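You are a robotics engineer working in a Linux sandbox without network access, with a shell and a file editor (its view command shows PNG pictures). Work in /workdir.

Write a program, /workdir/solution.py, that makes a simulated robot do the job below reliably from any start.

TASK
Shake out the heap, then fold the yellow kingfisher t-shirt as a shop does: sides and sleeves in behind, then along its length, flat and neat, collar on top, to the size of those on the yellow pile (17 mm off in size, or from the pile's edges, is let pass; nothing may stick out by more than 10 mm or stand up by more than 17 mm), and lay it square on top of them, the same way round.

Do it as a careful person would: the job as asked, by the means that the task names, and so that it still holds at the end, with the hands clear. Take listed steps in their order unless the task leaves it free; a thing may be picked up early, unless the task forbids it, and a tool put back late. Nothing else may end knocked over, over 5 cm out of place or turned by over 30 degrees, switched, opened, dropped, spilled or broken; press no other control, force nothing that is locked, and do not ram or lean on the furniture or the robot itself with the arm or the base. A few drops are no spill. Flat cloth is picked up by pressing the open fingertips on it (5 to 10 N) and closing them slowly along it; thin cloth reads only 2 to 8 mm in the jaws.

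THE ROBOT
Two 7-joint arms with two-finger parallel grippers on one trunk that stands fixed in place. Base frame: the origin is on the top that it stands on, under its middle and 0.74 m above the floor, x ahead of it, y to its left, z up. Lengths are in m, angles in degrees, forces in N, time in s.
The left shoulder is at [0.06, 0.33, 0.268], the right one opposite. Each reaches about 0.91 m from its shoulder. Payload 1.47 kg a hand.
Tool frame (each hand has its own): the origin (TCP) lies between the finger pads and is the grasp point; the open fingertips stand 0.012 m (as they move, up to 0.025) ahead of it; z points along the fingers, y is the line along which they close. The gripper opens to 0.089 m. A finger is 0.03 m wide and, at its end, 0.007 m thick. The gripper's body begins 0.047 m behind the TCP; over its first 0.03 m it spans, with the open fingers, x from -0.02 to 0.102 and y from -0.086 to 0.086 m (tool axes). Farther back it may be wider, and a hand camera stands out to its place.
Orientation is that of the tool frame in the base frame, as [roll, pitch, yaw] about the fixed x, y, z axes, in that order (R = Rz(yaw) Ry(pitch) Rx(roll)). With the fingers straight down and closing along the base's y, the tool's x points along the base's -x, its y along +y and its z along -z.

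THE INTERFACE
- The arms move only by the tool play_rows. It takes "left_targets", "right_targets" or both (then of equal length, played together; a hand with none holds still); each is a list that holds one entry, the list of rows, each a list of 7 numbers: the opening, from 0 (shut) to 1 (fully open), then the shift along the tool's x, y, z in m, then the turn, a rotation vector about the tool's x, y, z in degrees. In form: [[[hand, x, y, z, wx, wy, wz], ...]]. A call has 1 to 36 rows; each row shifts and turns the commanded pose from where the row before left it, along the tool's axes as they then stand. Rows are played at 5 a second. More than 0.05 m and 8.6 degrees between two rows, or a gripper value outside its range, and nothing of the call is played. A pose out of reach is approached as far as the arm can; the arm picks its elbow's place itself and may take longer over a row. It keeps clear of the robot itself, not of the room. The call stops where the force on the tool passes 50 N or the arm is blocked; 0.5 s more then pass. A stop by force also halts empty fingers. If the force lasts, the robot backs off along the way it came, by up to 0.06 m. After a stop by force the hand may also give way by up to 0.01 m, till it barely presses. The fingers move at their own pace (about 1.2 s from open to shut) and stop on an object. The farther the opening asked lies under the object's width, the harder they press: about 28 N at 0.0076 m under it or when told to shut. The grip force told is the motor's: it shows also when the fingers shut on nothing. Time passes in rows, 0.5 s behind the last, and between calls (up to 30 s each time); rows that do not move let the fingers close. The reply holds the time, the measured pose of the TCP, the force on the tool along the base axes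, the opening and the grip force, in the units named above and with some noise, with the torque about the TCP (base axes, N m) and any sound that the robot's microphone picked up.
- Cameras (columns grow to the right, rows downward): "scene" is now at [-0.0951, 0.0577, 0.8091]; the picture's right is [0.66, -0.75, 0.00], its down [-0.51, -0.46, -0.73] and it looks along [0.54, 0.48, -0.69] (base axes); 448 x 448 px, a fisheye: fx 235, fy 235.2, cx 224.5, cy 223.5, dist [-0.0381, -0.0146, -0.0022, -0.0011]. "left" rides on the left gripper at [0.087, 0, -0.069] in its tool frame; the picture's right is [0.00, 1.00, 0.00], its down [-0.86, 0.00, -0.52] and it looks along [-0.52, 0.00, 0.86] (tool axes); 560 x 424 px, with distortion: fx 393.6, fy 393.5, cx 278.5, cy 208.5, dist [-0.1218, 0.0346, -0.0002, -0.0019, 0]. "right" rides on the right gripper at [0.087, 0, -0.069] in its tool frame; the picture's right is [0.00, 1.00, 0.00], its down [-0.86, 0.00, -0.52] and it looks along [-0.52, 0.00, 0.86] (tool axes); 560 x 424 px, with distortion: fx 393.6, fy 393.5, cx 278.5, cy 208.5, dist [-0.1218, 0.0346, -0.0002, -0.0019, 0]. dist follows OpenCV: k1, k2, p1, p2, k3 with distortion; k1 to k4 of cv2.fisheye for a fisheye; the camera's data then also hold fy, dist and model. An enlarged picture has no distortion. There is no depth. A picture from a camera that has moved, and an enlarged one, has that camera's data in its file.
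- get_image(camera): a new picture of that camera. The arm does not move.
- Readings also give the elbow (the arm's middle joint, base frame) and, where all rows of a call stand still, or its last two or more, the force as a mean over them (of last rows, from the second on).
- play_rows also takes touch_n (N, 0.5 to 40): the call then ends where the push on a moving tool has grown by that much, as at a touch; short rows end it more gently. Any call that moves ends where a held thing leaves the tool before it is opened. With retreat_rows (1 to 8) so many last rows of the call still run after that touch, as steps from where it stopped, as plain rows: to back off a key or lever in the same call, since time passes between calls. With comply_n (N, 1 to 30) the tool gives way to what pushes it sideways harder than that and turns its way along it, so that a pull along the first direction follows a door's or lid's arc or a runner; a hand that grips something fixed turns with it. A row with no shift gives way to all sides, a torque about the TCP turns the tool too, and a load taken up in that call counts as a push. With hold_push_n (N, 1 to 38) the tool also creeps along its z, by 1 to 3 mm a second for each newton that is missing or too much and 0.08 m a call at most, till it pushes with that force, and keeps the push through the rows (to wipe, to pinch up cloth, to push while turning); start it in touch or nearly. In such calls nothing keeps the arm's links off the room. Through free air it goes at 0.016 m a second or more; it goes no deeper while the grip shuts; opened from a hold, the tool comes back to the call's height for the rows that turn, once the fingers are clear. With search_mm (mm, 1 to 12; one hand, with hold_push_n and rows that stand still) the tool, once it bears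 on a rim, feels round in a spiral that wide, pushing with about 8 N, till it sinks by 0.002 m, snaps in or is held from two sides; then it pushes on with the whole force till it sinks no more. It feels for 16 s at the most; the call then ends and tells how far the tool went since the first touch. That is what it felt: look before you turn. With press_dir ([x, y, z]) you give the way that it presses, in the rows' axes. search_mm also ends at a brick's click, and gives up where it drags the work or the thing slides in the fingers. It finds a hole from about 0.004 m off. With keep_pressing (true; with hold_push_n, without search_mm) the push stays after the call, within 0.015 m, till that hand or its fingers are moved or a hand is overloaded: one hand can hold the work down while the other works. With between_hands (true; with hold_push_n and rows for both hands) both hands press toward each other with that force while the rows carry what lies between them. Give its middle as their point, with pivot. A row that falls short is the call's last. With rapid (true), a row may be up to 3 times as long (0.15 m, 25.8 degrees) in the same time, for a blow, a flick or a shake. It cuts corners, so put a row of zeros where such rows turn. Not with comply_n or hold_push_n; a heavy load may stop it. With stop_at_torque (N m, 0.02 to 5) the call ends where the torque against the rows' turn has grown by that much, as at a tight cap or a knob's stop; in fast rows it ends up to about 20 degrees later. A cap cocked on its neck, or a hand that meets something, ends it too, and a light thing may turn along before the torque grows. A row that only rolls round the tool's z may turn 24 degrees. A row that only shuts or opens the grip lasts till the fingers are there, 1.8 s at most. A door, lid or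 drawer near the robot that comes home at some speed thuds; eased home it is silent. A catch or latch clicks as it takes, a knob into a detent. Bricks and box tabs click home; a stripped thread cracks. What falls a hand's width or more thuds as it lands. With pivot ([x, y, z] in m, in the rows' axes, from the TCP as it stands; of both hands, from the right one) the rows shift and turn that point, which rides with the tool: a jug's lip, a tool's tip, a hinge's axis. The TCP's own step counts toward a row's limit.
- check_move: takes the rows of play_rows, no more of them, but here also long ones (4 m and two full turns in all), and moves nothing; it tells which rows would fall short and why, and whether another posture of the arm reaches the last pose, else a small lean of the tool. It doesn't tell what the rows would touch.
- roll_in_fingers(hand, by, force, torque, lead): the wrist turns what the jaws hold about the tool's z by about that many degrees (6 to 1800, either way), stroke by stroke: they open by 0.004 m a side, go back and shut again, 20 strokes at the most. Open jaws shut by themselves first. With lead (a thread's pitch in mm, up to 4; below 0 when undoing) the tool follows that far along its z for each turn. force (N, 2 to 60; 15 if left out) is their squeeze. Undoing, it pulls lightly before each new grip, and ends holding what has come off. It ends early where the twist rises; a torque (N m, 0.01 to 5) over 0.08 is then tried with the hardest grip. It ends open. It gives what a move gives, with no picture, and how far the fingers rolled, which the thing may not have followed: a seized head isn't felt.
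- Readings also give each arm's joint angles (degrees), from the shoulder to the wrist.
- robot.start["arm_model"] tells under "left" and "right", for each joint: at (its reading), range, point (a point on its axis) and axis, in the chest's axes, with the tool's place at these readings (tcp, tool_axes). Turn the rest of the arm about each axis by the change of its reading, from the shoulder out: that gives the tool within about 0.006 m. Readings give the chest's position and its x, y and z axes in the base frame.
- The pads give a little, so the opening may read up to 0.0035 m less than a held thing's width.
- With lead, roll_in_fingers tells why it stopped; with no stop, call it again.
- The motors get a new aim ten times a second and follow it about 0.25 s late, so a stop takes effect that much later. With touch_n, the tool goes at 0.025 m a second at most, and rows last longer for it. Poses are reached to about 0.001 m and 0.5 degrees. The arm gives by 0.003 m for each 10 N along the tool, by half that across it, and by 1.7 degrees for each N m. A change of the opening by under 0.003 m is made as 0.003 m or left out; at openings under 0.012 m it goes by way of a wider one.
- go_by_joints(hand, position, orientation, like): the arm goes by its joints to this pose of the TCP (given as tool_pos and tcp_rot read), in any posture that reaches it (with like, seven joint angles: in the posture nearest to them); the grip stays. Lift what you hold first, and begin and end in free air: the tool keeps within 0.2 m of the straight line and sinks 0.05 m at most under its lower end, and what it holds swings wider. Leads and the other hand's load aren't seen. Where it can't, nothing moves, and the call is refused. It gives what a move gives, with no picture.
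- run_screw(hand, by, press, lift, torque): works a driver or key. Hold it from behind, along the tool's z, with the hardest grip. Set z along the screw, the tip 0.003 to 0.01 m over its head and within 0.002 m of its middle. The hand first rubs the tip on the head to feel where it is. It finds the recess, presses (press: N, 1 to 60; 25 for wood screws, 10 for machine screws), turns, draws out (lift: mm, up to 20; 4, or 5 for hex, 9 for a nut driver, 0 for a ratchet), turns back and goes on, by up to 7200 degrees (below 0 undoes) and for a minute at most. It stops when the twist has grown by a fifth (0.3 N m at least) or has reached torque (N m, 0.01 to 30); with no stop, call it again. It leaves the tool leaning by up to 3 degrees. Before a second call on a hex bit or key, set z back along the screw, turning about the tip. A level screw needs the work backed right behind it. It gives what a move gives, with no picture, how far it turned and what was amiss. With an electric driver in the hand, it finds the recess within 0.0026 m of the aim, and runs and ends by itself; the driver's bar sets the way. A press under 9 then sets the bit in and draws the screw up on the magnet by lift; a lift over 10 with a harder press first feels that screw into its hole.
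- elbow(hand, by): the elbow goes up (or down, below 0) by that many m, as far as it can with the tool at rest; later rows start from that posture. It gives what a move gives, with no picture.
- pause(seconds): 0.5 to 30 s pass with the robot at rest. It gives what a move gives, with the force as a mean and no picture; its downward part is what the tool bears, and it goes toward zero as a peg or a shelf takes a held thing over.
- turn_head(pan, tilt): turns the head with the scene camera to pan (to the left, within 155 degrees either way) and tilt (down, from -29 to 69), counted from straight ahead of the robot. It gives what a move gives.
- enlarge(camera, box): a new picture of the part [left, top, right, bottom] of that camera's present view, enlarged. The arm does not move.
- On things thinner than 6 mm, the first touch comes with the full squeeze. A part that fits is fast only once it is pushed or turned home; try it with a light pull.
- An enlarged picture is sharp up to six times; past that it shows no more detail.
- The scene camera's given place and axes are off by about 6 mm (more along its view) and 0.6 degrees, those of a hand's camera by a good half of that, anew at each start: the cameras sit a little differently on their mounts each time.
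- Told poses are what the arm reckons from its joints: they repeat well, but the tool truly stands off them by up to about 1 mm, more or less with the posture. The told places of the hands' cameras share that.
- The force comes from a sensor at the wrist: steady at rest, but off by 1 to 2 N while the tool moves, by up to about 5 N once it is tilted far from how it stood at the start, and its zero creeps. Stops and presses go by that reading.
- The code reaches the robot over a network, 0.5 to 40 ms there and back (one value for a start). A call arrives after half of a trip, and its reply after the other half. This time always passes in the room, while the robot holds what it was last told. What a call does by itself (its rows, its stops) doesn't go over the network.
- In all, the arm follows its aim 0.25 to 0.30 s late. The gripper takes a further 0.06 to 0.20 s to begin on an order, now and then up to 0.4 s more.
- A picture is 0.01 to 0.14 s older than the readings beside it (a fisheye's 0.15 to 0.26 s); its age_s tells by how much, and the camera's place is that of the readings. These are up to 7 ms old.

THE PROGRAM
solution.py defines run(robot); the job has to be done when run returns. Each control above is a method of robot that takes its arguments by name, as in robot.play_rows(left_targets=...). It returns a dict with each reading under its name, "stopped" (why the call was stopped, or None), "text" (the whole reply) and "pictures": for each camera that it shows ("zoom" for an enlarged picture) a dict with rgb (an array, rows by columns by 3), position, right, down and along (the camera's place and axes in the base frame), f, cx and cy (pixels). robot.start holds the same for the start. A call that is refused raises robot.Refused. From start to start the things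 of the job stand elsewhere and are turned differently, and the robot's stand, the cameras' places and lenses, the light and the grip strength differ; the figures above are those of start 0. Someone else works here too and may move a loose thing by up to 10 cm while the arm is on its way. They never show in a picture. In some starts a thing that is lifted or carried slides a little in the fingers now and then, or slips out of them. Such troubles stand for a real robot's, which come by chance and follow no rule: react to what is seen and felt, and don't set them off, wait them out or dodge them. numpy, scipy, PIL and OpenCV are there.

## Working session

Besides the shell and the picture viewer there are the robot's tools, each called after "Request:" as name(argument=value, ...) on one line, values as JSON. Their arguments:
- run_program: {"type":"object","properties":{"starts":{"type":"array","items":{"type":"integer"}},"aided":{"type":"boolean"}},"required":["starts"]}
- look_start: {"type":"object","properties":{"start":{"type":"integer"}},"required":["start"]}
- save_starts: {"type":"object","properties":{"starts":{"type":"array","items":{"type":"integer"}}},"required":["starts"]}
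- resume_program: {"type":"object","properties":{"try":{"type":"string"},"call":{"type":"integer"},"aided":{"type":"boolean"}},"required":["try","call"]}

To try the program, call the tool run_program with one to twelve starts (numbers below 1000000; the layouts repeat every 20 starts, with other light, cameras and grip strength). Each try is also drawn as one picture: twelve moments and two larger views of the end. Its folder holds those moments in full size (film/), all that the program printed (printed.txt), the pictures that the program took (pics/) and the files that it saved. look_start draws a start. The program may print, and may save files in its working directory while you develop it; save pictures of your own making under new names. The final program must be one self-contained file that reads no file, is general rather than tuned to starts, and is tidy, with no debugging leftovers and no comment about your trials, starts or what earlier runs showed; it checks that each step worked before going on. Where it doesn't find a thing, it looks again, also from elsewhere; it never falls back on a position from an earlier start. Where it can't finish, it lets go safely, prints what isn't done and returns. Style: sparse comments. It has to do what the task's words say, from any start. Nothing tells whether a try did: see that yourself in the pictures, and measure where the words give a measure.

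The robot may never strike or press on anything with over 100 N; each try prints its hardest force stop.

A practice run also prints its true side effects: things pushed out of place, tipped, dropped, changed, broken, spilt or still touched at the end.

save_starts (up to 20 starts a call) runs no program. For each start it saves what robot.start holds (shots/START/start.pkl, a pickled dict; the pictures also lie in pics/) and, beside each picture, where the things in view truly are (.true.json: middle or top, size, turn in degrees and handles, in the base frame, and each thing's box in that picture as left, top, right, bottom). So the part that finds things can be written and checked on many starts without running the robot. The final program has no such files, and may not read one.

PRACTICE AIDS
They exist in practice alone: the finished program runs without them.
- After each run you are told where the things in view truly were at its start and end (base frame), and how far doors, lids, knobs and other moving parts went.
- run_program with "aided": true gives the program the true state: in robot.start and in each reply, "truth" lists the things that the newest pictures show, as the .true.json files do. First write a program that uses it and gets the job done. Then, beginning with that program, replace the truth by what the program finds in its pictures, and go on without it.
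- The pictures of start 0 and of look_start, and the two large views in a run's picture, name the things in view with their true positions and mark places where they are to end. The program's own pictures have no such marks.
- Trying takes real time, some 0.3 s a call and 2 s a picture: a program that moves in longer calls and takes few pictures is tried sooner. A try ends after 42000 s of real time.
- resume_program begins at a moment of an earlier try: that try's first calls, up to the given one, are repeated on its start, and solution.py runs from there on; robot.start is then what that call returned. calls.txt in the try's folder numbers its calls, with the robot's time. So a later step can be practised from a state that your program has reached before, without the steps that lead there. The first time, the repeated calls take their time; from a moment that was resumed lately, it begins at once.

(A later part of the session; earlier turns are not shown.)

```bash
cd /workdir && cat dev/job.py
```

```text
def tip_pose(xy, z, yaw, lean=(0, 0), gap=0.0):
    """The pose that has the fingertips at this place."""
    return np.r_[np.r_[xy, z] - TIP * frame(yaw, *lean)[:, 2], yaw, lean, gap / FULL]


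def view_pose(xy, yaw):
    """The pose that has the hand's camera straight above this place."""
    lean = -20 * unit(yaw)
    return np.r_[np.r_[xy, 0.47] - frame(yaw, *lean) @ EYE, yaw, lean, 1.0]


def abreast(stations, twist):
    """Poses for hands side by side. A station: x, y, z, heading from right to left, half the span, lean ahead."""
    stations = np.array(stations, float)
    steps = [np.linspace(a, b, 2 + int(abs(b[3] - a[3]) // 25))[1:] for a, b in zip(stations, stations[1:])]
    return {h: np.array([P((x, y) + SIDE[h] * half * unit(across), z, across + 90 + SIDE[h] * twist,
                           lean * unit(across - 90), 0) for x, y, z, across, half, lean in [stations[0], *(s for part in steps for s in part)]])
            for h in HANDS}


def corner_pose(h, tip, axis, roll, slope):
    """A hand at a corner of the folded shirt, which is rolled about its cross axis; slope 90 is square to it."""
    s = SIDE[h]
    r = rz(axis) @ about([0, 1, 0], -roll) @ frame(180 - s * 45, *-unit(s * 45) * (90 - slope))
    lean = lean_of(r)
    return tip_pose(tip[:2], tip[2], nearest(yaw_of(r, lean), 180 + axis - s * (45 + roll / 2)), lean)


Pile = collections.namedtuple("Pile", "frame length width top")


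class Folder(Bot):
    pile = cam = outline = shoulders = None
    shaken = False

    def look_down(self, xy, yaws=(90, 270, 180)):
        h = "left" if xy[1] > -0.05 else "right"
        poses = [view_pose(xy, yaw) for yaw in yaws]
        pose = max(poses, key=lambda p: min(self.plan({h: [p, p]}, (0,))[1], 0.03))
        self.park([OTHER[h]])
        self.stage({h: [pose, pose]}, (0,))
        return self.look(h)

    def tune_cameras(self):
        self.take(self.robot.turn_head(pan=0, tilt=62))
        self.park()
        self.head = self.look("scene")
        cams = [self.zoom([(x, y + d, 0) for x in (0.1, 0.55) for d in (-0.2, 0.2)]) for y in (0.15, -0.15)]
        for xy, yaw in (((0.38, -0.2), 90), ((0.42, -0.14), 270), ((0.33, 0.1), 270), ((0.36, 0.08), 90)):
            cams.append(self.look_down(xy, [yaw]))
        self.fix = calibrate(cams)

    def find_pile(self):
        def piles(cam, z):
            return [hull(o) for o in blobs(cloth_mask(cam, z), 0.01) if on_board(cam, o, z)]

        places = ([self.pile.frame.origin] if self.pile else []) + LOOKOUTS
        for xy in places:
            top = self.look_down(xy)
            found = piles(top, 0.05)
            if found and np.linalg.norm(found[0].mean(0) - xy) > 0.03:
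                top = self.look_down(found[0].mean(0))
                found = piles(top, 0.05)
            if found:
                z = height_of(top, self.look_down(found[0].mean(0) - (0, 0.12)), found[0], 0.05)
                self.pile = Pile(*folded_shirt(hull(top.on_plane(top.project(raised(found[0], 0.05)), z)[:, :2])), z)
                log("pile", self.pile.frame.origin.round(4), round(self.pile.frame.angle, 1), np.round(self.pile[1:], 4))
                return
        raise Upset("the yellow pile was not found")

    def loose_cloth(self, cam, z):
        """The camera's plan of yellow cloth other than the pile."""
        f, length, width, top = self.pile
        box = [(*f.at(u * length, v * width), h) for u in (-0.58, 0.58) for v in (-0.58, 0.58) for h in (0, top)]
        return cloth_mask(cam, z) & ~filled(hull(cam.on_plane(cam.project(box), z)[:, :2]))

    def survey(self, z=0.005):
        """Finds the shirt's outline, taking its rim to lie at height z."""
        self.park()
        self.cam = self.look("scene")
        found = blobs(self.loose_cloth(self.cam, z))
        if found:
            self.cam = self.zoom(raised(found[0], z))
            found = blobs(self.loose_cloth(self.cam, z))
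        for xy in LOOKOUTS[::-1]:
            if not found:
                self.cam = self.look_down(xy)
                found = blobs(self.loose_cloth(self.cam, z))
        if not found:
            raise Upset("the shirt was not found")
        self.outline = found[0]
        show(self, "survey")
        return self.outline

    def has_moved(self):
        cam = self.zoom(raised(np.vstack([self.outline - 0.06, self.outline + 0.06]), 0))
        near = filled(self.outline, 0.12) & ~filled(self.outline, 0.015)
        return bool(blobs(self.loose_cloth(cam, 0.005) & near, 0.0005))

    def pinch(self, spots, then, tilt=3.0, give=0.012):
        """Takes the cloth by its edge: the inner finger holds it down while the outer one comes along the table.

        spots: hand -> the inner finger's place, the heading into the cloth and the opening. The postures are
        chosen to suit the poses in `then`; gives the half turns of the wrists that these need.
        """
        def pose(h, shut=0.0, up=0.0, deeper=0.0):
            at, inward, jaw = spots[h]
            n, gap = unit(inward), (jaw + deeper) * (1 - shut)
            z = up - 0.001 + gap * math.radians(tilt) / 2
            return tip_pose(at + n * (deeper - gap / 2), z, yaw[h], n * tilt, gap)

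        def start(h):
            x, y = pose(h)[:2]
            return P((x, y) if x > 0.22 else (0.22, np.clip(y, -0.12, 0.12)), 0.15, yaw[h], (0, 0), 0.4)

        yaw = {h: nearest(spots[h][1] + 90, then[h][0][3], 180) for h in spots}
        turns = self.stage({h: [start(h), pose(h, up=0.05), pose(h), *then[h]] for h in spots})
        yaw = {h: yaw[h] + turns[h] for h in spots}
        self.go({h: [pose(h, up=0.06), pose(h, up=0.035)] for h in spots})
        if self.has_moved():
            raise Moved("the shirt was moved")
        rest = {h: self.force(h)[2] for h in spots}
        todo = list(spots)
        for deeper in (0, 0.005, 0.011):
            self.go({h: [pose(h, 0, up, deeper) for up in (0.03, 0.016, 0.008, 0)] for h in todo}); show(self, "pressed")
            ease = {h: np.clip((self.force(h)[2] - rest[h] - 7) / 2500, -0.004, give) for h in todo}
            for h in todo: dbg_look(self, h)
            self.play({h: [pose(h, t, ease[h], deeper) for t in np.r_[np.arange(9) / 8, 1]] for h in todo}); show(self, "shut")
            todo = [h for h in todo if not self.holds(h)]
            if not todo:
                return turns
            log("MISS", todo)
            self.go({h: self.pose(h) + 0.03 * UP for h in todo})
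        raise Upset("the fingers did not catch the cloth")

    def holds(self, h):
        return self.grip[h] < 0.05 and self.opening(h) > 0.001

    def carry(self, goals, turns, step=0.04, **opts):
        self.go({h: np.array(g) + YAW * turns[h] for h, g in goals.items()}, step, **opts)
        if not all(self.holds(h) for h in goals):
            raise Upset("the cloth slipped out of the fingers")

    def release(self, away):
        """Opens the fingers while they draw off the cloth's edge along these headings."""
        steps = ((0.005, 0.001, 0.12), (0.01, 0.002, 0.24), (0.015, 0.003, 0.34), (0.022, 0.004, 0.34),
                 (0.03, 0.009, 0.34), (0.035, 0.04, 0.34), (0.035, 0.08, 0.34))
        self.play({h: [self.aim[h] + np.r_[unit(a) * d, z, 0, 0, 0, g] for d, z, g in steps] for h, a in away.items()})

    def rise(self):
        """Takes the low hands up and away from the trunk."""
        low = {h: self.pose(h) for h in HANDS if self.pos(h)[2] < 0.15}
        if low:
            self.go({h: [P(z=max(p[2], 0.1)), P((max(p[0], 0.26), p[1]), 0.18, lean=(0, 0))] for h, p in low.items()})

    def drop(self):
        self.go({h: P(grip=0.36) for h in HANDS}, wait=2)
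        self.rise()

    def shake_out(self):
        above = self.look_down(self.outline.mean(0))
        self.park()
        ends = far_ends((blobs(filled(self.outline, 0.005) & cloth_mask(above, 0.008)) or [self.outline])[0])
        ends.sort(key=lambda end: -end[0] @ unit(75))
        spots = {h: (p + 0.02 * unit(a), a, 0.033) for h, (p, a) in zip(HANDS, ends)}
        left, right = (spots[h][0] for h in HANDS)
        half, y = max(np.linalg.norm(left - right) / 2, 0.1), -0.04

        def at(x, z):
            return x, y, z, 90, half, 0

        lift = [(*(left + right) / 2, 0.12, nearest(heading(left - right), 75), half, 0), at(0.42, 0.5)]
        wide = [(x, y, z, 90, 0.235, 0) for x, z in ((0.42, 0.5), (0.3, 0.5), (0.3, 0.36), (0.54, 0.04))]
        turns = self.pinch(spots, abreast(lift + wide, 0))
        self.carry(abreast(lift, 0), turns, 0.048)
        slack = self.force("right")[1] - self.force("left")[1]
        while half < 0.26 and self.force("right")[1] - self.force("left")[1] < slack + 1.8:
            half += 0.02
            self.carry(abreast([at(0.42, 0.5)], 0), turns)
        show(self, "stretched")
        half -= 0.008
        self.carry(abreast([at(0.42, z) for z in (0.5, 0.38, 0.5, 0.5, 0.38, 0.5, 0.5)], 0), turns, 0.13, rapid=True)
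        self.carry(abreast([at(0.3, 0.5), at(0.3, 0.36), at(0.54, 0.04)], 0), turns, 0.048)
        self.drop()

    def lay_by_hem(self, f, hem_half, across):
        """Hangs the shirt by its hem and lays it face down. If the other side faces the trunk, it is laid
        sideways instead, so that the hands can change corners; then the answer is False."""
        uv = f.of(self.outline)
        uv = uv[(uv[:, 0] < 0.06) & (np.abs(uv[:, 1]) < hem_half + 0.03)]
        across = nearest(f.angle + 90, across, 180)
        spots = {}
        for h in HANDS:
            s = SIDE[h] * round(unit(across) @ f.V)
            v = edge_at(uv, s, 0.025) - s * 0.02
            spots[h] = (f.at(edge_at(uv[:, ::-1], -1, v) + 0.016, v), f.angle, JAW)
        left, right = (spots[h][0] for h in HANDS)
        span = np.linalg.norm(left - right) / 2
        half = min(span + 0.008, HEM_HALF - 0.018)
        lift = [(*(left + right) / 2, 0.08, across, span, 0), (0.45, MIDDLE_Y, 0.5, 90, half, 10)]
        down = [(x, MIDDLE_Y, z, 90, half, lean) for x, z, lean in ((0.56, 0.45, 20), (0.35, 0.24, 0), (0.135, 0.03, -35))]
        aside = [(x, y, z, a, half, lean) for x, y, z, a, lean in ASIDE]
        turns = self.pinch(spots, abreast(lift + down + lift[1:] + (aside if abs(across - 90) < 60 else []), 90))
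        self.carry(abreast(lift, 90), turns)
        sheet = np.array([(0.46, MIDDLE_Y + y, z) for y in (-0.11, 0.11) for z in (0.08, 0.42)])
        share = print_share(self.zoom(sheet), sheet); log("print share", share)
        facing = share > 0.004
        self.carry(abreast(lift[1:] + (down if facing else aside), 90), turns); show(self, "hem laid")
        self.drop()
        return facing

    def lies_flat(self):
        """Whether the shirt lies spread and face down before the trunk, its hem nearest."""
        hem = find_hem(self.outline)
        if not hem or abs(nearest(hem[0].angle, 0)) > 10:
            return False
        f, width, length = body_of(self.outline, 0.22)
        uv = f.of(self.outline)
        neck = [uv[s * uv[:, 1] > 0.02, 0].max() for s in (1, -1)]
        log("flat?", f.origin.round(4), round(f.angle, 1), round(width, 4), np.round(neck, 4))
        return (abs(width / (2 * HEM_HALF) - 1.02) < 0.05 and 1.35 < min(neck) / (2 * HEM_HALF) < 1.47
                and f.origin[0] < 0.14 and abs(f.origin[1] - MIDDLE_Y) < 0.04
                and print_share(self.cam, raised(self.outline, 0)) < 0.002)

    def spread(self):
        """Shakes the shirt out and lays it flat."""
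        tries = 2
        across = 75
        for _ in range(12):
            self.survey()
            if self.lies_flat() and self.shaken:
                return
            hem = find_hem(self.outline)
            if hem and self.shaken and tries:
                tries -= 1
                across = 75 if self.lay_by_hem(*hem, across) else ASIDE[-1][3] + 180
            else:
                self.shake_out()
                self.shaken, tries, across = True, 3, 75
        raise Upset("the shirt could not be spread out")

    def sleeves_out(self):
        """Draws out sleeves that lie tucked under, and pats them flat."""
        for least in (0.072, 0.048, 0):
            f, width, length = body_of(self.outline, 0.22)
            uv = f.of(self.outline)
            reach = {h: (SIDE[h] * uv[:, 1]).max() for h in HANDS}; log("sleeves", reach)
            tucked = [h for h in HANDS if reach[h] < width / 2 + least]
            if not tucked:
                break
            spots, paths = {}, {}
            for h in tucked:
                s = SIDE[h]
                inward = f.angle + 180 + 28 * s
                at = f.at(edge_at(uv[:, ::-1], 1, 0.154 * s), 0.154 * s) + 0.017 * unit(inward)
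                spots[h] = (at, inward, JAW)
                paths[h] = [P(at + u * f.U + s * v * f.V, z, inward + 90 * s, (0, 0), 0) for u, v, z in
                            ((-0.042, 0.002, 0.16), (-0.032, 0.007, 0.12), (-0.007, -0.058, 0.04), (0.003, 0.004, 0.035))]
            self.carry(paths, self.pinch(spots, paths), 0.03)
            self.go({h: P(grip=0.34) for h in tucked}, wait=1)
            self.go({h: P(self.pos(h)[:2] + 0.02 * f.U, 0.15) for h in tucked})
            self.survey()
        spots = ((0.089, 0.16), (0.124, 0.165), (0.159, 0.17), (0.114, 0.205), (0.144, 0.205))
        self.pat({h: [f.at(length - u, SIDE[h] * v) for u, v in spots] for h in HANDS},
                 {h: f.angle + 25 * SIDE[h] for h in HANDS}, 0.002, 0.035)

    def pat(self, places, angle, z, clear, staged=False):
        """Presses the cloth down to height z at these places, the fingers side by side across the angle."""
        if not staged:
            self.stage({h: [tip_pose(ps[0], z + 0.12, angle[h] + 180)] + [tip_pose(p, z, angle[h] + 180) for p in ps]
                        for h, ps in places.items()})
        self.go({h: [tip_pose(p, t, nearest(angle[h], self.pose(h)[3], 180), gap=0.014)
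                     for p in ps for t in (clear, clear - 0.001, z, z, clear)] for h, ps in places.items()}, 0.045)
        self.go({h: P(z=z + 0.15) for h in places}); show(self, "patted")

    def fold_side(self, s):
        """Folds the right (-1) and then the left (1) side over, with its sleeve."""
        f, width, length = body_of(self.survey(), 0.22)
        uv = f.of(self.outline)
        wanted = self.pile.width + 0.006
        if s < 0:
            hem_v, top_v = -wanted / 2 + 0.002, -wanted / 2 - 0.002
        else:
            hem_v, top_v = edge_at(uv, -1, 0.03, 0.02) + wanted - 0.004, edge_at(uv, -1, 0.37, 0.03) + wanted + 0.004
        line = Frame(f.at(0.03, hem_v), heading(f.at(0.37, top_v) - f.at(0.03, hem_v)))
        log("side", s, f.origin.round(4), round(f.angle, 1), round(width, 4), round(length, 4), "line", line.at(0, 0).round(4), line.at(0.34, 0).round(4))
        v = edge_at(uv, s, 0.025) - s * 0.017
        hem = f.at(edge_at(uv[:, ::-1], -1, v) + 0.02, v)
        inward = f.angle - s * 60
        corner = self.outline[np.argmax(uv @ (0.25, s))]
        cuff = corner + 0.017 * unit(inward) + 0.013 * unit(inward - s * 90)
        near = "left" if s > 0 else "right"
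        spots = {near: (cuff, inward, JAW), OTHER[near]: (hem, f.angle - s * 90, JAW)}
        log("   cuff", f.of(corner).round(4), "hem", f.of(hem).round(4))

        def arc(h, lean):
            at, inward, _ = spots[h]
            slack, end = (CUFF_SLACK, 0.012 if s < 0 else 0.02) if h == near else (HEM_SLACK, 0.012)
            r = s * line.of(at)[1] - slack
            skew = nearest(inward - line.angle + s * 90, 0)
            return [tip_pose(at - s * line.V * r * (1 - math.cos(math.pi * t)),
                             0.72 * r * math.sin(math.pi * t) + end * min(1, 2 * t) + 0.002,
                             nearest(inward + 90, 180, 180) - 2 * skew * t, s * line.V * lean * t) for t in np.arange(1, 13) / 12]

        options = [{near: arc(near, a), OTHER[near]: arc(OTHER[near], b)} for a, b in ((25, 12), (25, 0), (12, 0), (0, 0))]
        paths = max(options, key=lambda paths: min(self.plan(paths)[1], 0.015))
        self.carry(paths, self.pinch(spots, paths), 0.048); show(self, "folded")
        self.release({h: 2 * line.angle - spots[h][1] + 180 for h in HANDS})
        self.go({OTHER[near]: P((0.25, -0.2 * s), 0.2, lean=(0, 0)), near: P(lean=(0, 0))})
        places = ((0.069, 0.022), (0.104, 0.022), (0.139, 0.022), (0.089, 0.067), (0.124, 0.067), (0.159, 0.067), (0.109, 0.112), (0.144, 0.112))
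        self.pat({near: [line.at(length - 0.03 - u, -s * v) for u, v in places]}, {near: line.angle},
                 0.004 if s < 0 else 0.006, 0.045, staged=True)

    def fold_up(self):
        """Folds the hem up to the shoulders, whose corners it then covers."""
        f, width, length = body_of(self.survey(0.008), 0.4)
        uv = f.of(self.outline)
        log("strip", f.origin.round(4), round(f.angle, 1), round(width, 4), round(length, 4), [(u, round(edge_at(uv, 1, u), 4), round(edge_at(uv, -1, u), 4)) for u in (0.02, 0.1, 0.2, 0.3, 0.35, 0.4)])
        if abs(width - self.pile.width - 0.006) > 0.015 or np.ptp(uv[:, 1]) > self.pile.width + 0.028:
            raise Upset("the sides are not folded to the pile's width")
        self.shoulders = {h: self.outline[np.argmax(uv @ unit(55 * SIDE[h]))] for h in HANDS}
        end = np.clip(2 * (length - self.pile.length - 0.009) - 0.012, length - 0.034, length - 0.02)
        spots, paths = {}, {}
        for h in HANDS:
            v = edge_at(uv, SIDE[h], 0.025) - SIDE[h] * 0.024
            u = edge_at(uv[:, ::-1], -1, v) + 0.017
            spots[h] = (f.at(u, v), f.angle, JAW)
            r = (end - 0.017 - u) / 2
            paths[h] = [tip_pose(f.at(u + r * (1 - math.cos(math.pi * t)), v),
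                                 0.002 + 0.68 * r * math.sin(math.pi * t) + 0.022 * min(1, 2 * t),
                                 f.angle + 180 + 90 * SIDE[h], -25 * t * f.U) for t in np.arange(1, 21) / 20]
        self.carry(paths, self.pinch(spots, paths), 0.048); show(self, "hem folded")
        self.release(dict.fromkeys(HANDS, f.angle))
        self.rise()

    def stack(self):
        """Takes all layers at the collar's end, turns the shirt over in the air and lays it on the pile."""
        self.find_pile()
        f, width, length = body_of(self.survey(0.012), 0.17)
        log("package", f.origin.round(4), round(f.angle, 1), round(width, 4), round(length, 4))
        if abs(length - self.pile.length - 0.006) > 0.02:
            raise Upset("the shirt is not folded to the pile's length")
        uv = f.of(self.outline)
        shoulders = {h: f.of(self.shoulders[h]) for h in HANDS}
        hang = min(p[0] for p in shoulders.values()) - 0.02
        spots, offset = {}, {}
        for h, s in SIDE.items():
            offset[h] = s * (min(s * edge_at(uv, s, hang - 0.005), s * shoulders[h][1] + 0.004) - 0.022)
            reach = ((uv[s * uv[:, 1] > 0.06] - (hang, offset[h])) @ unit(45 * s)).max()
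            spots[h] = (f.at(hang, offset[h]), f.angle + 180 + 45 * s, np.clip(reach + 0.008, 0.04, 0.06))
        log("corners", shoulders, hang, offset, spots)
        pile, top = self.pile.frame, self.pile.top
        high = top + hang + 0.045
        lift, lay = {}, {}
        for h in HANDS:
            slope = 0 if h == "left" else 30
            lift[h] = [corner_pose(h, (*f.at(hang - back, offset[h]), z), f.angle, roll, 80 + t * (slope - 80))
                       for back, z, roll, t in ((0, 0.03, 10, 0.25), (0.02, 0.09, 30, 0.55), (0.06, 0.16, 60, 0.85), (0.09, high, 85, 1))]
            lift[h].append(corner_pose(h, (*pile.at(length / 2, offset[h]), high), pile.angle, 95, slope))
            lay[h] = []
            for t in np.arange(13) / 12:
                back, up = np.abs(unit(90 - 90 * t)) ** 1.2
                tip = (*pile.at(length / 2 - (hang + 0.002) * back, offset[h]), top + 0.018 + (hang - 0.018) * up)
                lay[h].append(corner_pose(h, tip, pile.angle, 100 + 75 * t, slope - (35 + slope) * t))
        turns = self.pinch(spots, {h: lift[h] + lay[h][::3] for h in HANDS}, 10, 0.003)
        for h in HANDS: dbg_look(self, h)
        self.carry({h: lift[h][:-1] for h in HANDS}, turns, 0.03); show(self, "lifted")
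        self.zoom([(0.45, y, z) for y in (-0.2, 0.2) for z in (0, 0.35)])
        self.carry({h: lift[h][-1:] for h in HANDS}, turns, 0.03, wait=2)
        self.carry(lay, turns, 0.03); show(self, "laid", True)
        steps = ((0, 0.1), (0.002, 0.18), (0.008, 0.2), (0.018, 0.2), (0.03, 0.2), (0.06, 0.2))
        self.play({h: [self.aim[h] + np.r_[-d * self.rot(h)[:, 2], 0, 0, 0, g] for d, g in steps] for h in HANDS})
        self.go({"left": P(z=0.25, lean=(0, 0)), "right": P((0.4, 0.05), 0.25, lean=(0, 0))}); show(self, "released")
```

```bash
cd /workdir && cat dev/base.py dev/stage.py dev/dbg.py dev/main.py
```

```text
import collections
import copy
import itertools
import math
import numpy as np
import cv2
from scipy import ndimage
from scipy.optimize import least_squares
from scipy.spatial.transform import Rotation as Rot

HANDS = ("left", "right")
SIDE = {"left": 1, "right": -1}
SHOULDER = {"left": np.array([0.06, 0.33]), "right": np.array([0.06, -0.33])}
WALL_X = -0.12
TIP = 0.025
FULL = 0.0887
EYE = np.array([0.087, 0, -0.069])
EYE_AXES = np.array([[0, 1, 0], [-0.856, 0, -0.517], [-0.517, 0, 0.856]])
DOWN = np.diag([-1.0, 1.0, -1.0])
HEM_HALF = 0.158
OTHER = {"left": "right", "right": "left"}
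JAW = 0.03
MIDDLE_Y = -0.012
CUFF_SLACK, HEM_SLACK = 0.012, -0.002
LOOKOUTS = [(0.35, 0.41), (0.35, 0.65), (0.38, -0.2), (0.36, 0.1)]
ASIDE = [(0.48, -0.15, 0.42, 60, 25), (0.4, -0.09, 0.24, 20, 20), (0.37, 0.02, 0.12, 0, 10), (0.37, 0.12, 0.03, 0, 0)]
UP, YAW, GRIP = np.eye(7)[[2, 3, 6]]


class Upset(Exception):
    """A step did not go as it should have."""


class Moved(Upset):
    """The shirt no longer lies where it was seen."""


def rz(deg):
    return Rot.from_euler("z", deg, degrees=True).as_matrix()


def about(axis, deg):
    axis = np.asarray(axis, float)
    return Rot.from_rotvec(axis / np.linalg.norm(axis) * math.radians(deg)).as_matrix()


def frame(yaw, lean_x=0.0, lean_y=0.0):
    """Tool axes: fingers down and turned by yaw, then swung toward +x and +y by the leans."""
    return Rot.from_rotvec([lean_y, -lean_x, 0], degrees=True).as_matrix() @ rz(yaw) @ DOWN


def unit(deg):
    return np.array([math.cos(math.radians(deg)), math.sin(math.radians(deg))])


def heading(v):
    return math.degrees(math.atan2(v[1], v[0]))


def lean_of(r):
    z = r[:, 2]
    return z[:2] / max(np.hypot(z[0], z[1]), 1e-9) * math.degrees(math.acos(np.clip(-z[2], -1, 1)))


def yaw_of(r, lean):
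    return heading(-((frame(0, *lean) @ DOWN).T @ r[:, 0]))


def nearest(angle, to, period=360.0):
    return angle + period * round((to - angle) / period)


class Cam:
    def __init__(self, pic, name, opening=0.0):
        self.name = name
        self.rgb = np.asarray(pic["rgb"])
        self.pos = np.array(pic["position"], float)
        u, _, vt = np.linalg.svd(np.array([pic["right"], pic["down"], pic["along"]], float))
        self.R = u @ vt
        self.f = np.array([pic["f"], pic.get("fy", pic["f"])], float)
        self.c = np.array([pic["cx"], pic["cy"]], float)
        self.model = pic.get("model")
        self.dist = np.array(pic.get("dist", [0] * 5), float)
        self.clear = np.ones(self.rgb.shape[:2], np.uint8)
        if name != "scene":
            self.hide_fingers(opening)

    def hide_fingers(self, opening):
        tip = TIP - 0.013 * (opening / FULL) ** 3 + 0.003
        for s in (1, -1):
            box = [[x, s * (opening / 2 + y), z] for x in (-0.03, 0.017)
                   for y, z in ((-0.003, tip), (0.011, tip), (-0.003, -0.035), (0.035, -0.02), (0.045, -0.035))]
            px = self.project(self.pos + (np.array(box) - EYE) @ EYE_AXES.T @ self.R)
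            cv2.fillConvexPoly(self.clear, cv2.convexHull(px.round().astype(np.int32)), 0)

    def corrected(self, fix):
        """fix: shift (m) and turn (rad) of the mount, in camera axes for a hand and base axes for the head."""
        axes = np.eye(3) if self.name == "scene" else self.R.T
        cam = copy.copy(self)
        cam.pos = self.pos + axes @ fix[:3]
        cam.R = self.R @ Rot.from_rotvec(axes @ fix[3:]).as_matrix().T
        return cam

    def project(self, pts):
        q = (np.asarray(pts, float) - self.pos) @ self.R.T
        k = self.dist
        z = np.maximum(q[..., 2], 1e-6)
        x, y = q[..., 0] / z, q[..., 1] / z
        r2 = x * x + y * y
        if self.model == "fisheye":
            r = np.sqrt(r2) + 1e-12
            t = np.arctan(r)
            s = t * (1 + k[0] * t**2 + k[1] * t**4 + k[2] * t**6 + k[3] * t**8) / r
            u, v = x * s, y * s
        else:
            r2 = np.minimum(r2, 2.0)
            s = 1 + k[0] * r2 + k[1] * r2**2 + k[4] * r2**3
            u = x * s + 2 * k[2] * x * y + k[3] * (r2 + 2 * x * x)
            v = y * s + k[2] * (r2 + 2 * y * y) + 2 * k[3] * x * y
        return np.stack([u, v], -1) * self.f + self.c

    def rays(self, px):
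        px = np.asarray(px, float).reshape(-1, 1, 2)
        K = np.array([[self.f[0], 0, self.c[0]], [0, self.f[1], self.c[1]], [0, 0, 1]])
        if self.model == "fisheye":
            n = cv2.fisheye.undistortPoints(px, K, self.dist[:4])
        else:
            n = cv2.undistortPointsIter(px, K, self.dist, None, None, (3, 20, 1e-9))
        d = np.c_[n.reshape(-1, 2), np.ones(len(px))] @ self.R
        return d / np.linalg.norm(d, axis=1, keepdims=True)

    def on_plane(self, px, z=0.0):
        d = self.rays(px)
        return self.pos + d * ((z - self.pos[2]) / d[:, 2])[:, None]


class Bot:
    """A hand's pose is [x, y, z, yaw, lean_x, lean_y, grip]; its yaw runs on without wrapping."""

    def __init__(self, robot):
        self.robot = robot
        self.last = dict(robot.start)
        chest = np.array(self.last["chest position"], float)
        self.arms = {h: Arm(h, self.last.get("arm_model", MODEL)[h], chest) for h in HANDS}
        self.grip, self.aim, self.head = {}, {}, None
        self.fix = {name: np.zeros(6) for name in ("scene", *HANDS)}
        for h in HANDS:
            g = self.opening(h) / FULL
            self.grip[h] = min(g, 1.0) if g > 0.2 else 0.0

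    def pos(self, h):
        return np.array(self.last[h + "_tool_pos"], float)

    def rot(self, h):
        return Rot.from_euler("xyz", self.last[h + "_tcp_rot"], degrees=True).as_matrix()

    def force(self, h):
        return np.array(self.last[h + "_ft_force"], float)

    def opening(self, h):
        return float(self.last[h + "_opening"])

    def pose(self, h):
        """Where the hand is; while it is pushed off its aim, that aim."""
        aim = self.aim.get(h)
        if aim is not None and np.linalg.norm(self.force(h)) > 2 and np.linalg.norm(aim[:3] - self.pos(h)) < 0.01:
            return aim.copy()
        p, r = self.pos(h), self.rot(h)
        lean = lean_of(r)
        mid = heading(p[:2] - SHOULDER[h]) + 180 + SIDE[h] * self.last[h + "_joint angles"][6]
        return np.array([*p, nearest(yaw_of(r, lean), mid), *lean, self.grip[h]])

    def take(self, reply):
        self.last.update(reply)
        return reply

    def play(self, paths, **opts):
        """paths: hand -> poses, one a row."""
        n = max(map(len, paths.values()))
        paths = {h: [self.pose(h), *p] + [p[-1]] * (n - len(p)) for h, p in paths.items()}
        for i in range(0, n, 36):
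            args = {}
            for h, path in paths.items():
                rows = []
                for a, b in zip(path[i:i + 36], path[i + 1:i + 37]):
                    r = frame(*a[3:6])
                    turn = Rot.from_matrix(r.T @ frame(*b[3:6])).as_rotvec(degrees=True)
                    rows.append([float(v) for v in (np.clip(b[6], 0, 1), *r.T @ (b[:3] - a[:3]), *turn)])
                args[h + "_targets"] = [rows]
                self.grip[h], self.aim[h] = rows[-1][0], np.array(b)
            reply = self.take(self.robot.play_rows(**args, **opts))
            if reply["stopped"]:
                self.aim = {}
                log("STOPPED", reply["text"])
                raise Upset(f"a move was stopped ({reply['stopped']})")

    def route(self, goals, step=0.048, turn=8.2, start=None):
        """Rows through the goals (hand -> pose or list of poses; nan keeps a value), the hands in step."""
        goals = {h: np.atleast_2d(np.array(g, float)) for h, g in goals.items()}
        now = start or {h: self.pose(h) for h in goals}
        paths = {h: [] for h in goals}
        for k in range(max(map(len, goals.values()))):
            nxt, n = {}, 1
            for h, g in goals.items():
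                g = g[min(k, len(g) - 1)]
                nxt[h] = np.where(np.isnan(g), now[h], g)
                d = nxt[h] - now[h]
                swing = math.hypot(abs(d[3]) + 0.3 * np.hypot(d[4], d[5]) * (abs(d[3]) > 5), np.hypot(d[4], d[5]))
                n = max(n, math.ceil(np.linalg.norm(d[:3]) / step), math.ceil(swing / turn))
            for h in goals:
                paths[h] += [now[h] + (nxt[h] - now[h]) * t / n for t in range(1, n + 1)]
            now = nxt
        return paths

    def go(self, goals, step=0.048, turn=8.2, wait=0, **opts):
        paths = self.route(goals, step, turn)
        self.play({h: p + [p[-1]] * wait for h, p in paths.items()}, **opts)

    def jump(self, h, pose, q):
        angles = Rot.from_matrix(frame(*pose[3:6])).as_euler("xyz", degrees=True)
        return self.take(self.robot.go_by_joints(hand=h, position=pose[:3].tolist(), orientation=angles.tolist(),
                                                 like=np.asarray(q, float).tolist()))

    def plan(self, goals, flips=(0, 180)):
        goals = {h: np.array(g, float) for h, g in goals.items()}
        rows = self.route(goals, 0.04, 10, start={h: g[0] for h, g in goals.items()})
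        rows = {h: [goals[h][0]] + r for h, r in rows.items()}
        return choose_postures(self.arms, rows, flips)

    def jumps(self, places):
        """places: hand -> pose and posture. Each arm goes by its joints as soon as the other is out of its way."""
        todo = list(places) * 2
        while todo:
            h = todo.pop(0)
            try:
                self.jump(h, *places[h])
                todo = [k for k in todo if k != h]
            except self.robot.Refused as why:
                log("REFUSED", h, why)
                if h not in todo:
                    self.go({h: places[h][0]})

    def stage(self, goals, flips=(0, 180)):
        """Goes to the first of the goals in postures that suit them all; gives the turn to add to their yaws."""
        choice, room = self.plan(goals, flips)
        log("stage room %.3f" % room, {h: (q.round().tolist(), t) for h, (q, t) in choice.items()})
        self.jumps({h: (goals[h][0] + YAW * turn, q) for h, (q, turn) in choice.items()})
        return {h: 180 * round((self.pose(h)[3] - goals[h][0][3]) / 180) for h in goals}

    def park(self, hands=HANDS):
        rest = {h: P([0.40, 0.47 * SIDE[h]], 0.3, 180, (0, 0)) for h in hands}
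        away = [h for h in hands if np.linalg.norm(self.pos(h) - rest[h][:3]) > 0.02]
        away.sort(key=lambda h: -SIDE[h] * self.pos(h)[1])
        self.jumps({h: (rest[h], [-22, -20, 0, 125, 0, 75, -22]) for h in away})

    def look(self, name):
        pic = self.robot.get_image(camera=name)["pictures"][name]
        return Cam(pic, name, self.opening(name) if name in HANDS else 0).corrected(self.fix[name])

    def zoom(self, points):
        """The head camera's enlarged picture of these places."""
        px = self.head.corrected(self.fix["scene"]).project(points)
        full = min(self.head.rgb.shape[:2])
        size = np.clip(np.ptp(px, axis=0).max() + 16, full / 5, full)
        corner = np.clip((px.min(0) + px.max(0) - size) / 2, 0, full - size)
        box = [int(c) for c in (*corner, *corner + size)]
        return Cam(self.robot.enlarge(camera="scene", box=box)["pictures"]["zoom"], "scene").corrected(self.fix["scene"])


def P(xy=(np.nan, np.nan), z=np.nan, yaw=np.nan, lean=(np.nan, np.nan), grip=np.nan):
    return np.array([xy[0], xy[1], z, yaw, lean[0], lean[1], grip], float)


def choose_postures(arms, rows, flips):
    """Start posture and half turn of the wrist for each hand that leave most room along the rows."""
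    options = {}
    for h, path in rows.items():
        mid = heading(path[0][:2] - SHOULDER[h]) + 180
        turns = sorted({nearest(path[0][3] + f, mid) - path[0][3] for f in flips})
        turn, twist = np.array([(f, t) for f in turns for t in (-50, -25, 0, 25, 50, 75)], float).T
        q = arms[h].postures(path[0], path[0][3] + turn, twist)
        room, track = arms[h].follow(q, path, turn)
        options[h] = (q, turn, room, track, 1e-4 * np.abs(twist - 10) + 3e-5 * np.abs(q[:, 6]))
    if len(rows) == 1:
        (h, (q, turn, room, _, cost)), = options.items()
        i = int(np.argmax(np.minimum(room, 0.04) - cost))
        return {h: (q[i], turn[i])}, room[i]
    a, b = options["left"], options["right"]
    room = np.minimum(a[2][:, None], b[2][None])
    for i in range(len(a[0])):
        gap = np.linalg.norm(a[3][i][None, :, :, None] - b[3][:, :, None], axis=-1) - Arm.RADII[:, None] - Arm.RADII
        room[i] = np.minimum(room[i], gap.min((1, 2, 3)))
    each = np.minimum(a[2], 0.04)[:, None] + np.minimum(b[2], 0.04)[None]
    i, j = np.unravel_index(np.argmax(np.minimum(room, 0.03) + 0.5 * each - a[4][:, None] - b[4][None]), room.shape)
    return {"left": (a[0][i], a[1][i]), "right": (b[0][j], b[1][j])}, room[i, j]

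import time as _time, pickle as _pickle
_T0 = _time.time()
_STARTS = {0: [0.5007, -0.003, 0.3144], 1: [0.4618, -0.0264, 0.3261], 2: [0.4627, 0.0064, 0.3609], 3: [0.3878, -0.0519, 0.3375], 4: [0.4627, -0.0102, 0.3358], 5: [0.3859, -0.066, 0.3247], 6: [0.4627, -0.0012, 0.3509], 7: [0.3903, -0.0321, 0.3118], 8: [0.3898, -0.0339, 0.3165], 9: [0.3858, -0.0645, 0.2943], 10: [0.384, -0.0782, 0.3371], 11: [0.4601, -0.046, 0.3534], 12: [0.3847, -0.0723, 0.3281], 13: [0.4584, -0.0595, 0.2746], 14: [0.4626, -0.0163, 0.364], 15: [0.5016, -0.0277, 0.2801], 16: [0.4628, -0.008, 0.2821], 17: [0.4625, -0.0178, 0.3654], 18: [0.389, -0.0469, 0.2867], 19: [0.3897, -0.0384, 0.3253]}
_print = print
def log(*a):
    a = [str(x).replace('np.float64', '') for x in a]
    with open("log.txt", "a") as f:
        _print(*a, file=f)
def which(robot):
    p = np.array(robot.start["right_tool_pos"])
    return min(_STARTS, key=lambda i: np.linalg.norm(p - _STARTS[i]))
def truth(b):
    for t in (b.last.get("truth") or []):
        if "kingfisher" in t.get("name", ""):
            return t
def show(b, tag="", q=False):
    r = b.last
    log("##", tag, "t=%.1f real=%d" % (r["clock"], _time.time() - _T0), "stop=%s" % r.get("stopped") if r.get("stopped") else "")
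    for h in HANDS:
        p = b.pose(h)
        log("   ", h[0], r[h + "_tool_pos"], p[3:6].round().tolist(), "F", r[h + "_ft_force"], "op", r[h + "_opening"], r[h+"_grasp_force"], "elb", r[h+"_elbow"][0], r[h + "_joint angles"] if q else "")
    t = truth(b)
    if t: log("    T", t.get("own_corners"), "neck", t.get("neck"), "open", t.get("lies_open"), "top", t.get("top_z"))
MODEL = {'left': {'at': [48.9, -33.88, -26.42, 123.46, -14.38, 87.72, -152.88], 'range': [[-175.0, 175.0], [-116.0, 118.0], [-175.0, 175.0], [-3.0, 181.0], [-175.0, 175.0], [-95.0, 178.0], [-175.0, 175.0]], 'point': [[0.06, 0.33, 0.0], [0.06, 0.33, 0.0], [-0.0474, 0.4531, 0.2433], [-0.0041, 0.439, 0.2695], [0.3121, 0.2989, 0.3303], [0.3121, 0.2989, 0.3303], [0.3796, 0.2643, 0.2332]], 'axis': [[0.0, 0.0, -1.0], [0.7536, 0.6574, 0.0], [0.3664, -0.42, -0.8303], [0.4321, 0.8671, -0.248], [-0.8895, 0.4551, 0.0414], [0.4555, 0.8903, 0.0002], [0.0014, -0.0009, 1.0]], 'slides': [False, False, False, False, False, False, False], 'tcp': [0.3794, 0.2645, 0.0834], 'tool_axes': [[-1.0, -0.0005, 0.0014], [-0.0005, 1.0, 0.0009], [-0.0014, 0.0009, -1.0]]}, 'right': {'at': [25.79, 4.89, 11.9, 95.12, -0.98, 80.08, -142.15], 'range': [[-175.0, 175.0], [-116.0, 118.0], [-175.0, 175.0], [-3.0, 181.0], [-175.0, 175.0], [-95.0, 178.0], [-175.0, 175.0]], 'point': [[0.06, -0.33, 0.0], [0.06, -0.33, 0.0], [0.0825, -0.3191, 0.292], [0.1239, -0.2871, 0.2876], [0.4018, -0.0731, 0.305], [0.4018, -0.0731, 0.305], [0.4618, -0.0265, 0.208]], 'axis': [[0.0, 0.0, 1.0], [-0.4351, 0.9004, 0.0], [0.0768, 0.0371, 0.9964], [-0.6107, 0.7917, 0.0176], [0.7781, 0.6041, -0.1721], [-0.6131, 0.79, 0.0008], [-0.0004, 0.0007, -1.0]], 'slides': [False, False, False, False, False, False, False], 'tcp': [0.4617, -0.0264, 0.0582], 'tool_axes': [[-1.0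, 0.0006, 0.0004], [0.0006, 1.0, 0.0007], [-0.0004, 0.0007, -1.0]]}}
def dbg_look(b, h):
    b.look(h)

def dump(job, tag):
    p = job.pile
    log("STATE", tag, repr(dict(fix={k: v.round(6).tolist() for k, v in job.fix.items()},
        pile=[p.frame.origin.round(5).tolist(), round(float(p.frame.angle), 3), *map(float, p[1:])],
        shoulders=job.shoulders and {h: v.tolist() for h, v in job.shoulders.items()})))

def end_views(job):
    C = job.pile.frame.origin
    job.look_down(C, [90])
    job.stage({"left": [P(C + [0, -0.25], 0.11, 270, (0, 85), 0.34)] * 2}, (0,)); job.look("left")
    show(job, "end"); log(job.last.get("truth"))
    job.park()

def run(robot):
    job = Folder(robot)
    steps = [("spread", job.spread), ("sleeves", job.sleeves_out), ("right", lambda: job.fold_side(-1)), ("left", lambda: job.fold_side(1)),
             ("up", job.fold_up), ("stack", job.stack), ("views", lambda: end_views(job))]
    names = [n for n, _ in steps]
    if STATE:
        job.head = job.look("scene"); job.shaken = True
        job.fix = {k: np.array(v) for k, v in STATE["fix"].items()}
        o, a, *rest = STATE["pile"]; job.pile = Pile(Frame(o, a), *rest)
        job.shoulders = STATE["shoulders"] and {h: np.array(v) for h, v in STATE["shoulders"].items()}
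        if FROM == "sleeves": job.survey()
    else:
        job.tune_cameras(); job.find_pile(); log([t for t in job.last.get("truth") or [] if t["name"].startswith("folded")][-1:])
    for name, step in steps[names.index(FROM):names.index(TO) + 1]:
        dump(job, "before %s clock %.1f" % (name, job.last["clock"]))
        try:
            step()
        except Upset as why:
            log("UPSET in", name, why); show(job, "upset", True)
            job.look("scene")
            return
    dump(job, "end clock %.1f" % job.last["clock"])
    job.survey() if TO != "views" else None
```

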